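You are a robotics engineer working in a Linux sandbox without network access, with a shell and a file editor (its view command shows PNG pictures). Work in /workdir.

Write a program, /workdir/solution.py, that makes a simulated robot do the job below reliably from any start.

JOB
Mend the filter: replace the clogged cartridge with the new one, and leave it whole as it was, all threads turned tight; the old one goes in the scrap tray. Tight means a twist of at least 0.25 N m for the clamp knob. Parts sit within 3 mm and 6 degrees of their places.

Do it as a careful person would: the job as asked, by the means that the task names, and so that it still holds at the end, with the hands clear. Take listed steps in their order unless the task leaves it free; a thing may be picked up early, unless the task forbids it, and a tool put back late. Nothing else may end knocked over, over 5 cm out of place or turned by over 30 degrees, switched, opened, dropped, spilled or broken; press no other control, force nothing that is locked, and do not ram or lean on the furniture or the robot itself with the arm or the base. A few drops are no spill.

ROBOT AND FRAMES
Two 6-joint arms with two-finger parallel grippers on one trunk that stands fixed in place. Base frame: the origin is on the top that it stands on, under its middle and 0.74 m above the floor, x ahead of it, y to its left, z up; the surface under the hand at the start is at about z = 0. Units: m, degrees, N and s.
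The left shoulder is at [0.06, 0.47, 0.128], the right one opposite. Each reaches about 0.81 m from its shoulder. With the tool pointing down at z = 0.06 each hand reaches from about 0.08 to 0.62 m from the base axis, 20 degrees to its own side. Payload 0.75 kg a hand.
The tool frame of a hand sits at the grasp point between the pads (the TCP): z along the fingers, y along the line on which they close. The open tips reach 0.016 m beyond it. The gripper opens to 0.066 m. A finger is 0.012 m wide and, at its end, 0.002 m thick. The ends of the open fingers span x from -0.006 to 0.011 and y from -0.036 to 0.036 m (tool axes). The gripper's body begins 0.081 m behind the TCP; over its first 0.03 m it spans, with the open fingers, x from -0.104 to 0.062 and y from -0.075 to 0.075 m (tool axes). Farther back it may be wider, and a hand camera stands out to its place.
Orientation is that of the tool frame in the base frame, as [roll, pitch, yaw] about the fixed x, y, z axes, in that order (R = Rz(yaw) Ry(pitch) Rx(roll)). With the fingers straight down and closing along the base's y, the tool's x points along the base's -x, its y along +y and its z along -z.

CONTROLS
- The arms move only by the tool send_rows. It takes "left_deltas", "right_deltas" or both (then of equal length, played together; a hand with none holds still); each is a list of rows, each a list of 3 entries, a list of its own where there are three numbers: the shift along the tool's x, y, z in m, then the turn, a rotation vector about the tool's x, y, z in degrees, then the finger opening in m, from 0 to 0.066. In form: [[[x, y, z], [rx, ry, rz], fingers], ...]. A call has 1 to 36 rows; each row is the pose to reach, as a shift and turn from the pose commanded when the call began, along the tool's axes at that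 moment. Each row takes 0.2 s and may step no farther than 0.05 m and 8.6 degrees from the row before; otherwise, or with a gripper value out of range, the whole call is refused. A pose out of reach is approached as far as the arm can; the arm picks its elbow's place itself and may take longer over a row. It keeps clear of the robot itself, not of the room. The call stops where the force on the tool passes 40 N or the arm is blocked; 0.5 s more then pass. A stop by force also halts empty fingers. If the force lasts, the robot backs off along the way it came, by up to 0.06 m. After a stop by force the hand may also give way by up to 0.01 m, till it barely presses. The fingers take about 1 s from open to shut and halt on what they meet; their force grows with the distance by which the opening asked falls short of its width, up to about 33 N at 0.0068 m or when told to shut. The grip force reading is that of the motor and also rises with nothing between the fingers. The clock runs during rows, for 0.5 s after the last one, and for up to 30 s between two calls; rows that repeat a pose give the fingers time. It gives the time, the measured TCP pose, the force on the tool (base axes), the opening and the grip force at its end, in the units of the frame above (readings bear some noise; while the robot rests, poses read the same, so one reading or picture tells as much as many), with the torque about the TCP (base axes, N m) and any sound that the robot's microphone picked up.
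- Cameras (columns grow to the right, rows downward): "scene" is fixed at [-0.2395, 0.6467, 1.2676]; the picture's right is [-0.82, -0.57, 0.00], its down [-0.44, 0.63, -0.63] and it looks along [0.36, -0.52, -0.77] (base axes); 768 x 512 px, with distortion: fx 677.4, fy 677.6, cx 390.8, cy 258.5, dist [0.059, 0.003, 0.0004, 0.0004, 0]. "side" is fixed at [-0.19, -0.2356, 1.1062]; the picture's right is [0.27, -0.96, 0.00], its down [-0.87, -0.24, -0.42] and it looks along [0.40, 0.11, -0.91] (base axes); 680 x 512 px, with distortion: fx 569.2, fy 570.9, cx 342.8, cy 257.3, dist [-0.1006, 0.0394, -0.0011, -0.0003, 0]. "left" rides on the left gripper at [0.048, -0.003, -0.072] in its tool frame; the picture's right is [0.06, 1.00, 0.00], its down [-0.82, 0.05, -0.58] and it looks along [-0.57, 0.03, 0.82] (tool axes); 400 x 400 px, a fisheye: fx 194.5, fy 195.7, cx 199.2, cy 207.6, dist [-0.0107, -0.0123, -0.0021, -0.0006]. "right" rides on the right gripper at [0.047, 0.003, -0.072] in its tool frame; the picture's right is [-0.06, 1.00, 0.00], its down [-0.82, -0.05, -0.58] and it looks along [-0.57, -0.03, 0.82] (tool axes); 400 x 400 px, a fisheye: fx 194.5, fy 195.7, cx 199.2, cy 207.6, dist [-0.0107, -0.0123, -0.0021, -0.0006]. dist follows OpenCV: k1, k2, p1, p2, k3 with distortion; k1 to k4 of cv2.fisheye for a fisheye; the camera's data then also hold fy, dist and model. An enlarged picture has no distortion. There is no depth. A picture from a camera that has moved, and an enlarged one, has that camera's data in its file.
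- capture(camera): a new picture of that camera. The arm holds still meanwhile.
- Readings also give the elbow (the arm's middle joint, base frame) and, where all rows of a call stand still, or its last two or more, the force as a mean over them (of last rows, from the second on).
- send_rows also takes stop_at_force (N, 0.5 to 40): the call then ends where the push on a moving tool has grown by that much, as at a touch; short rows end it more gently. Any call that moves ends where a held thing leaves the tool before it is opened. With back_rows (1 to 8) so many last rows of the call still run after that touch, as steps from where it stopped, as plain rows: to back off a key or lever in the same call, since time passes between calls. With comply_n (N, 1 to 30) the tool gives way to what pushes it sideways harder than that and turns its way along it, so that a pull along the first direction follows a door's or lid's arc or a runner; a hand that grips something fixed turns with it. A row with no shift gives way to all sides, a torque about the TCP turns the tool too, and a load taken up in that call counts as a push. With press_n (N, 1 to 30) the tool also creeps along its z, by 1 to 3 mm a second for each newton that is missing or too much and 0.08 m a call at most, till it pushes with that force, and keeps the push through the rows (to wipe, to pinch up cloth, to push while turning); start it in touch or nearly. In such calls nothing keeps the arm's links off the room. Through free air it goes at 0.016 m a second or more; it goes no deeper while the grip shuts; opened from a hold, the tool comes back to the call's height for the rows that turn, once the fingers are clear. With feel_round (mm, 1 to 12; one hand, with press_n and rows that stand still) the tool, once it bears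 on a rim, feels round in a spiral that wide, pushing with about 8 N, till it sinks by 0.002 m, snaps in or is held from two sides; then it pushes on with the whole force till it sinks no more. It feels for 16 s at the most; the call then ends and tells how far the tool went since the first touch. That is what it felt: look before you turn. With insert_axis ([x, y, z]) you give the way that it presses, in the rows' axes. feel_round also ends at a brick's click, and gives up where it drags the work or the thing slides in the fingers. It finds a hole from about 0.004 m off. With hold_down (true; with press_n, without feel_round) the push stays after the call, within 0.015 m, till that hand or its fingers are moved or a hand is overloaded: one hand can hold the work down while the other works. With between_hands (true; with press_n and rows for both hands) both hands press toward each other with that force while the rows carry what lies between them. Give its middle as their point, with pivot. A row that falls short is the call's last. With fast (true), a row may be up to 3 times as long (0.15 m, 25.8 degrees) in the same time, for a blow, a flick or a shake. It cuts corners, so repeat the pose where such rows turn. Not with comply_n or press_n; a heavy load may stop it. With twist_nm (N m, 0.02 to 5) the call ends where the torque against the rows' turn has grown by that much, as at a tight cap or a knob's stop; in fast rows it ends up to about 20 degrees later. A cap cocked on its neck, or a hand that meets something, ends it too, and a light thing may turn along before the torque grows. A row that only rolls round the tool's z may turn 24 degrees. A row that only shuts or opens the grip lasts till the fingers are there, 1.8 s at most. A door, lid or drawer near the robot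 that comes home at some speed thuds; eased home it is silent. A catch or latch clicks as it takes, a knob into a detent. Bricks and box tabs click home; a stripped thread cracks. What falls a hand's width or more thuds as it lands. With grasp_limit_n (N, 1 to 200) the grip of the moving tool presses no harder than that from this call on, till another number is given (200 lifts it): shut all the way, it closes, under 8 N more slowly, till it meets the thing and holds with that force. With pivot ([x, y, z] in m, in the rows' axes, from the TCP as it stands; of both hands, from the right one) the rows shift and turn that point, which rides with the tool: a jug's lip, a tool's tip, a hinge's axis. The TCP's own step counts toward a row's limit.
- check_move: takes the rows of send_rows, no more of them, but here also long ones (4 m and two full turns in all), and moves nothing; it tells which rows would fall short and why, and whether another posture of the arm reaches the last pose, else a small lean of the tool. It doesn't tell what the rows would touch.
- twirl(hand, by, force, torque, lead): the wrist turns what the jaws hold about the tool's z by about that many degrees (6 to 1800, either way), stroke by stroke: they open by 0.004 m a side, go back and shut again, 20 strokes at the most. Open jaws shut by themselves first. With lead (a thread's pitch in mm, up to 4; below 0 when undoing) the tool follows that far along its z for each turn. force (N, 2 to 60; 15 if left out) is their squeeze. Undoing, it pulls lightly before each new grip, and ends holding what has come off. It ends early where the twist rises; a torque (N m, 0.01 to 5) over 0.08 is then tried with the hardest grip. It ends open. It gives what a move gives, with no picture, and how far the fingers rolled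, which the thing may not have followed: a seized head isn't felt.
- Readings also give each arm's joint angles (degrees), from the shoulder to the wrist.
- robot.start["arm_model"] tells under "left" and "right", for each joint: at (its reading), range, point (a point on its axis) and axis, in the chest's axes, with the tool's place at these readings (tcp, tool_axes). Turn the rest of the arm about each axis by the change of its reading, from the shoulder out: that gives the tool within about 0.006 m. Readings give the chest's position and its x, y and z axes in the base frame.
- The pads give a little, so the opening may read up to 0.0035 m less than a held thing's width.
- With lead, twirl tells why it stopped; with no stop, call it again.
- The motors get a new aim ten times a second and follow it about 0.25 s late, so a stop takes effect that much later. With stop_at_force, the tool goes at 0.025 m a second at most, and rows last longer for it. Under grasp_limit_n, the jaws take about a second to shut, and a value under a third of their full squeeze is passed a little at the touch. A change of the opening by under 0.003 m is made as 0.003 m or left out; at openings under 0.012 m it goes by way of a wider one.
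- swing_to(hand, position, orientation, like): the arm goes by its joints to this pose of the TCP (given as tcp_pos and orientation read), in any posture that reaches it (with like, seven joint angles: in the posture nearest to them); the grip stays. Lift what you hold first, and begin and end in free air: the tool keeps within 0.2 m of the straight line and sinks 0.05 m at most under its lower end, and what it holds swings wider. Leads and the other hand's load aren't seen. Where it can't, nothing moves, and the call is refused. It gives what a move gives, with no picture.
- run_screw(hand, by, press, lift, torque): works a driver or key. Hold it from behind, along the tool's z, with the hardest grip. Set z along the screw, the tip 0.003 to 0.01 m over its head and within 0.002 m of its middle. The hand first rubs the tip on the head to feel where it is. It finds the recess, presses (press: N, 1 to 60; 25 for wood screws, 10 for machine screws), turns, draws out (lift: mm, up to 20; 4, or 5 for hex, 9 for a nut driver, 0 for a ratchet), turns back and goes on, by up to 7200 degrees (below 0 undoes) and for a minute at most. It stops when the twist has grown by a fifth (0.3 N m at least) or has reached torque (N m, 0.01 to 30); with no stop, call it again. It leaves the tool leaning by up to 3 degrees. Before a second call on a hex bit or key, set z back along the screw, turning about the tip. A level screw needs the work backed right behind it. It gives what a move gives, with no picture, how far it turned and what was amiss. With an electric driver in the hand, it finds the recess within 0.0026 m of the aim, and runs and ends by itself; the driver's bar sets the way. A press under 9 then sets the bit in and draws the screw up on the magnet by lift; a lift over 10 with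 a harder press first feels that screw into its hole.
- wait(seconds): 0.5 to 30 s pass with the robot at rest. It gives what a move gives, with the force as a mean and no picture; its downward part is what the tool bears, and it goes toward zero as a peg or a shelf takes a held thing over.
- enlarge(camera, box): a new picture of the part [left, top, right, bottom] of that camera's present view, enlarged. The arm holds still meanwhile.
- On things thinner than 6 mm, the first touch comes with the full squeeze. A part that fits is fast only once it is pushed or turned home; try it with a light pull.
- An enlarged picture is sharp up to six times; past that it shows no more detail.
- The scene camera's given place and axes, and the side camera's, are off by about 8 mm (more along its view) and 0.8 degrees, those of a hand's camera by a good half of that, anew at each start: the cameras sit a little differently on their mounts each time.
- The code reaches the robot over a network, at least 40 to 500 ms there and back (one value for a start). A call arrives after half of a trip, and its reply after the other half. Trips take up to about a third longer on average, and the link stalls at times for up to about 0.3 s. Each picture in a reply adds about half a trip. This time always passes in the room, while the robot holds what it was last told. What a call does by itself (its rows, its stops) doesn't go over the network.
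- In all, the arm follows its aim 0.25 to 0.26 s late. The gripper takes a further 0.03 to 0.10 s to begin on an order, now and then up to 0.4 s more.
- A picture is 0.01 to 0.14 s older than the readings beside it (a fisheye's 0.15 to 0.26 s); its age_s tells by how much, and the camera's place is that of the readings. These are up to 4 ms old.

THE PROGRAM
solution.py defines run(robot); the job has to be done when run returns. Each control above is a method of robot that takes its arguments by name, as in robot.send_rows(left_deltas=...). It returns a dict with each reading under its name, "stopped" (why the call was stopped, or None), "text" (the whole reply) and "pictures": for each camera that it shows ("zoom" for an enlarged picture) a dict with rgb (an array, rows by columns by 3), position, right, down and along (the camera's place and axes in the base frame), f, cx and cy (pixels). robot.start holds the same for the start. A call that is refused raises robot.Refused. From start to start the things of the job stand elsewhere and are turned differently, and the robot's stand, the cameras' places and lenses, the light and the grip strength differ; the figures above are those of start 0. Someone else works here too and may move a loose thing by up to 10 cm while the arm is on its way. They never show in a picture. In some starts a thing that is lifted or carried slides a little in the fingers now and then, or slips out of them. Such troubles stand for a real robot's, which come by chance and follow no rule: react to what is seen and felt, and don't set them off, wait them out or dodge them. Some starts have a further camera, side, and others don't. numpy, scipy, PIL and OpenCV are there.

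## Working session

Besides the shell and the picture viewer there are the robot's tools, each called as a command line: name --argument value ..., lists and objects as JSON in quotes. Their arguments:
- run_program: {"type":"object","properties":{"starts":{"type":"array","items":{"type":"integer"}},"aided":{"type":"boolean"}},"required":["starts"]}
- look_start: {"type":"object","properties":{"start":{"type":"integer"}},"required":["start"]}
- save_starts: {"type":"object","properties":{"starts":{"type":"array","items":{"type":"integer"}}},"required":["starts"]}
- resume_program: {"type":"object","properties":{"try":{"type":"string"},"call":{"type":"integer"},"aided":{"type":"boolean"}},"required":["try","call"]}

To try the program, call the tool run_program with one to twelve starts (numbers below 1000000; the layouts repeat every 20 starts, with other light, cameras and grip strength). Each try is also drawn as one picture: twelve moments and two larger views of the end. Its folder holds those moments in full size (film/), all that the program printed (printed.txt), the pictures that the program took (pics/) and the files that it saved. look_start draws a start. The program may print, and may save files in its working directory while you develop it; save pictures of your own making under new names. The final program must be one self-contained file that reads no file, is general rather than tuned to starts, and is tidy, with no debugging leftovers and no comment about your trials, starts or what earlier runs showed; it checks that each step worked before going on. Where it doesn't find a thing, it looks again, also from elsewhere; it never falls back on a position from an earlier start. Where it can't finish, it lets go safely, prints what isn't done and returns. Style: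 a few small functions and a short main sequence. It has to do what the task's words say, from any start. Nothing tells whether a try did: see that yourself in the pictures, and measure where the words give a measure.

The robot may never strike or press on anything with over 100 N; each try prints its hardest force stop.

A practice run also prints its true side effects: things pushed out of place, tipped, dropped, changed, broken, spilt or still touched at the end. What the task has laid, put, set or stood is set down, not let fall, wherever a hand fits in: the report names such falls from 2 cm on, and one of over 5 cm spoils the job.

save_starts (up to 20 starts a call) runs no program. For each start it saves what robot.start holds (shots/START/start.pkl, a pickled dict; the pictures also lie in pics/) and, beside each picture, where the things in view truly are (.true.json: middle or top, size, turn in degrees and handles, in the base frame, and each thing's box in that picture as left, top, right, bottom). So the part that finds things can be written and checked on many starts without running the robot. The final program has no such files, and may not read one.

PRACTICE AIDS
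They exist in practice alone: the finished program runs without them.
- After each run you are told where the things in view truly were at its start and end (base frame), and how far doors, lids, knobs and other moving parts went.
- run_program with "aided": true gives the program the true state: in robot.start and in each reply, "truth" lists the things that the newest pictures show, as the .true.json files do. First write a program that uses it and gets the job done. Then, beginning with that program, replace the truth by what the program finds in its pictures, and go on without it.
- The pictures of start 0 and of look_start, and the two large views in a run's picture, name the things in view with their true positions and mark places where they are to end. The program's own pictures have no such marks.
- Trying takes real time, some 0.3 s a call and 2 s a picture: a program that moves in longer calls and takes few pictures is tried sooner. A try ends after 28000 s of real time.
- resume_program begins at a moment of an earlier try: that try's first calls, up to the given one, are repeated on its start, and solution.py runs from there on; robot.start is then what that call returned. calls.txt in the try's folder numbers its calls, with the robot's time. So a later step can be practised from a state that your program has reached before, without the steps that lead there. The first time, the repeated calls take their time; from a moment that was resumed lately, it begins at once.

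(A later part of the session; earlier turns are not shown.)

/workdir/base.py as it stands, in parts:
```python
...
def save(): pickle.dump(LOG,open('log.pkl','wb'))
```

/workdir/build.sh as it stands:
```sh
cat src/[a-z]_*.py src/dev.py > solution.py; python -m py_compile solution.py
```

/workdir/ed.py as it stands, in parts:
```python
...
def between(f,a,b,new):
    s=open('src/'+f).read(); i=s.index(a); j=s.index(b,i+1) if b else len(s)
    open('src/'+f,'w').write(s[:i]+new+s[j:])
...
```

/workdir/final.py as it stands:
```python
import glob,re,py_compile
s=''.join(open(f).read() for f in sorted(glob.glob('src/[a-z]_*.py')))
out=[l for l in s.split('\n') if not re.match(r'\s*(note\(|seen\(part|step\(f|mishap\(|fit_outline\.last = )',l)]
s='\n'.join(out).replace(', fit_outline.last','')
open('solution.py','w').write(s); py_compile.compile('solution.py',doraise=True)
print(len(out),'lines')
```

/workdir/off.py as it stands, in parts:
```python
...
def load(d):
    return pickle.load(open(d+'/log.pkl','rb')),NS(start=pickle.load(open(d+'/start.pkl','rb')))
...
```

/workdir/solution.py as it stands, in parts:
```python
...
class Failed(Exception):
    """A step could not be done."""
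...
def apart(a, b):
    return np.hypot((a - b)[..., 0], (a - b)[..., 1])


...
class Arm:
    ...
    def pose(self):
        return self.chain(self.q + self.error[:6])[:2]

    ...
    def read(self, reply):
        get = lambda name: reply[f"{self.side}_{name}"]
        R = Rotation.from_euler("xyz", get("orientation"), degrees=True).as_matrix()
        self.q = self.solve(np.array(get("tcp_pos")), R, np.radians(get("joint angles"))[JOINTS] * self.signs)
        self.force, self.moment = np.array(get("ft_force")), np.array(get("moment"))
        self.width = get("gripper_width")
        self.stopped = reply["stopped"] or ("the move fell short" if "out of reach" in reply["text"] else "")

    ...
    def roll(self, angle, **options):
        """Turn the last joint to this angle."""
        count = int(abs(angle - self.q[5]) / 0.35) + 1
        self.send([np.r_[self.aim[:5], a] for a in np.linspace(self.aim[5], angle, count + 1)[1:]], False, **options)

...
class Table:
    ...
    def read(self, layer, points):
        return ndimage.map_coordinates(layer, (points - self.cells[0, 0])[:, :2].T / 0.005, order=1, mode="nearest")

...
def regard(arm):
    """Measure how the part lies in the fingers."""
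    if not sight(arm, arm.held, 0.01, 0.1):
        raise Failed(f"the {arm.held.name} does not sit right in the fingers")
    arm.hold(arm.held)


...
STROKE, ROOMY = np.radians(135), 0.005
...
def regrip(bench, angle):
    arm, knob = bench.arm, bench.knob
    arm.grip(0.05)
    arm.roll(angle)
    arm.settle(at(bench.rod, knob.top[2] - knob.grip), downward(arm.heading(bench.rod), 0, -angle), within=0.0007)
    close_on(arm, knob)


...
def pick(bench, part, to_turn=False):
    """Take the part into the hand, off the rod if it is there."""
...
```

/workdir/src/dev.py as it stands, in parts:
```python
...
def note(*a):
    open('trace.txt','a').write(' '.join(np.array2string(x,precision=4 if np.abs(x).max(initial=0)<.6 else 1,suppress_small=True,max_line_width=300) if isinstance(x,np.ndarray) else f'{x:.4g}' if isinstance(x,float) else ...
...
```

```bash
cd /workdir && cmp solution.py old/solution_031.py; ls runs/032_start208; for d in runs/032_start*; do echo "$d printed: [$(cat $d/printed.txt 2>/dev/null)]"; done; sed -n 1,8p runs/032_start208/calls.txt | cut -c1-400; grep -n -i "stop" runs/032_start208/calls.txt | cut -c1-300 | head -20; cat audit.py | head -60
```

```text
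calls.txt
film
film.png
pics
printed.txt
solution.py
runs/032_start200 printed: []
runs/032_start201 printed: []
runs/032_start202 printed: []
runs/032_start203 printed: []
runs/032_start204 printed: []
runs/032_start205 printed: []
runs/032_start206 printed: []
runs/032_start207 printed: []
runs/032_start208 printed: []
runs/032_start209 printed: []
runs/032_start210 printed: []
runs/032_start211 printed: []
1 7.0 s send_rows
2 10.5 s send_rows
3 10.8 s enlarge
4 14.4 s send_rows
5 14.7 s enlarge
6 16.7 s send_rows
7 17.0 s enlarge
8 19.6 s send_rows
# things that moved although they were not the part being worked on; peak forces; final knob torque
import pickle,glob,sys,numpy as np,re
for d in sorted(sum((glob.glob('runs/'+g) for g in sys.argv[1:]),[])):
    C=pickle.load(open(d+'/calls.pkl','rb')); last={}; out=[]; F=(0,0)
    for c in C:
        r=c['r']
        for s in ('left','right'):
            if s+'_deltas' in c['kw']: F=max(F,(round(abs(r[s+'_ft_force'][2])),c['n']))
        for t in r.get('truth',[]):
            if 'centre' not in t: continue
            n=t['name']; p=np.array(t['centre'])
            own=n.replace('filter ','') in c['tag'] or (n=='spacer ring' and 'hood' in c['tag'])
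            if n in last and not own and np.linalg.norm(p-last[n])>.0025: out.append(f"{c['n']}:{n[:9]} {np.linalg.norm(p-last[n])*1e3:.0f}")
            last[n]=p
    T=open(d+'/trace.txt').read()
    tw=re.findall(r'twist (\S+) (\S+)',T)
    print(d[5:],'Fz',F,'tw',tw[-1:],'k',''.join(re.findall(r'slid \D+ (\d) ',T)),'unclear',len(re.findall('choose False',T)),out[:8])
```

View /workdir/runs/032_start208/film.png

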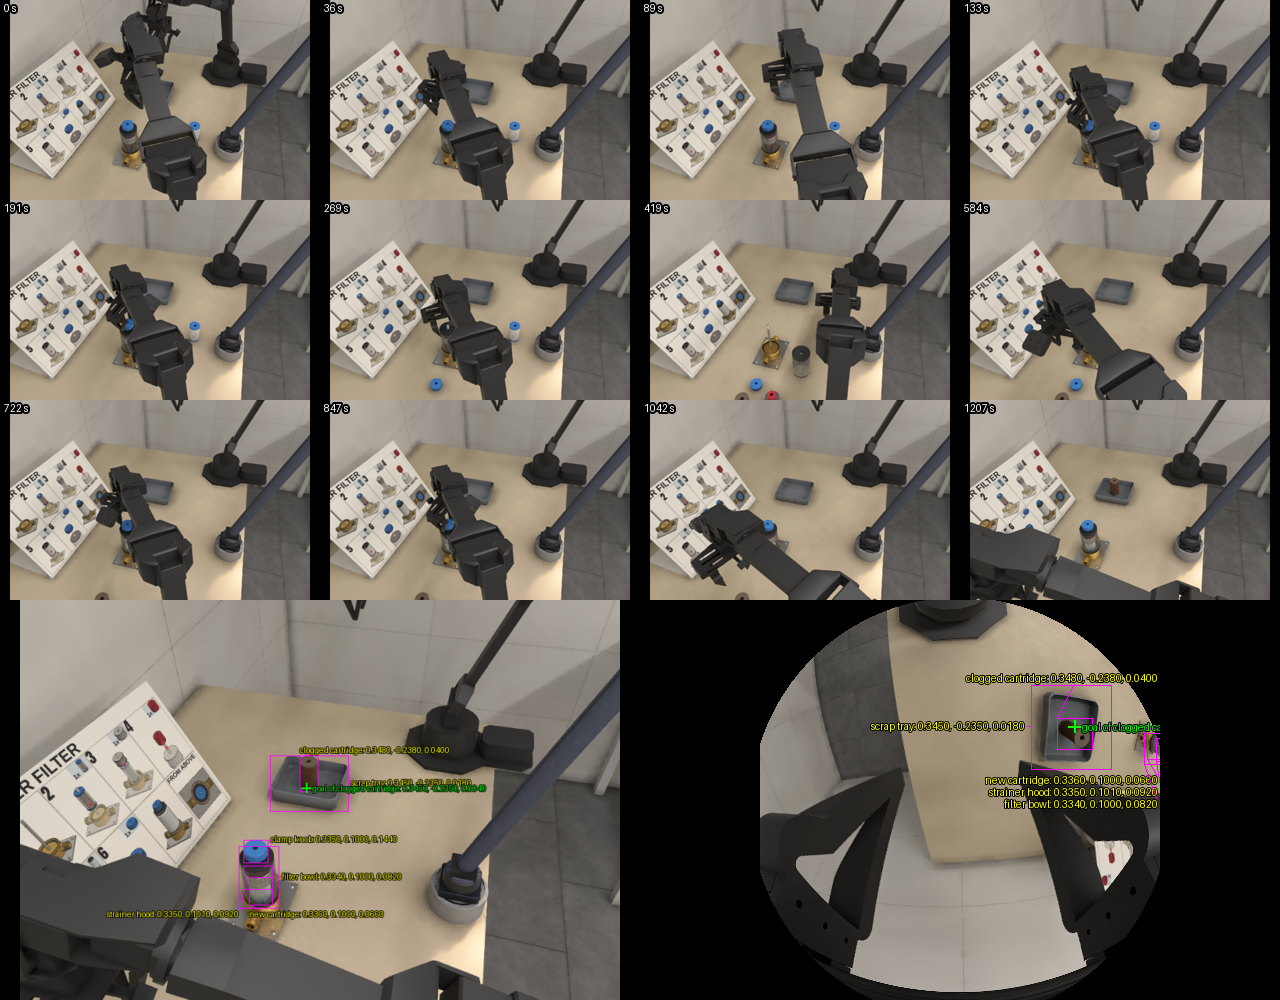

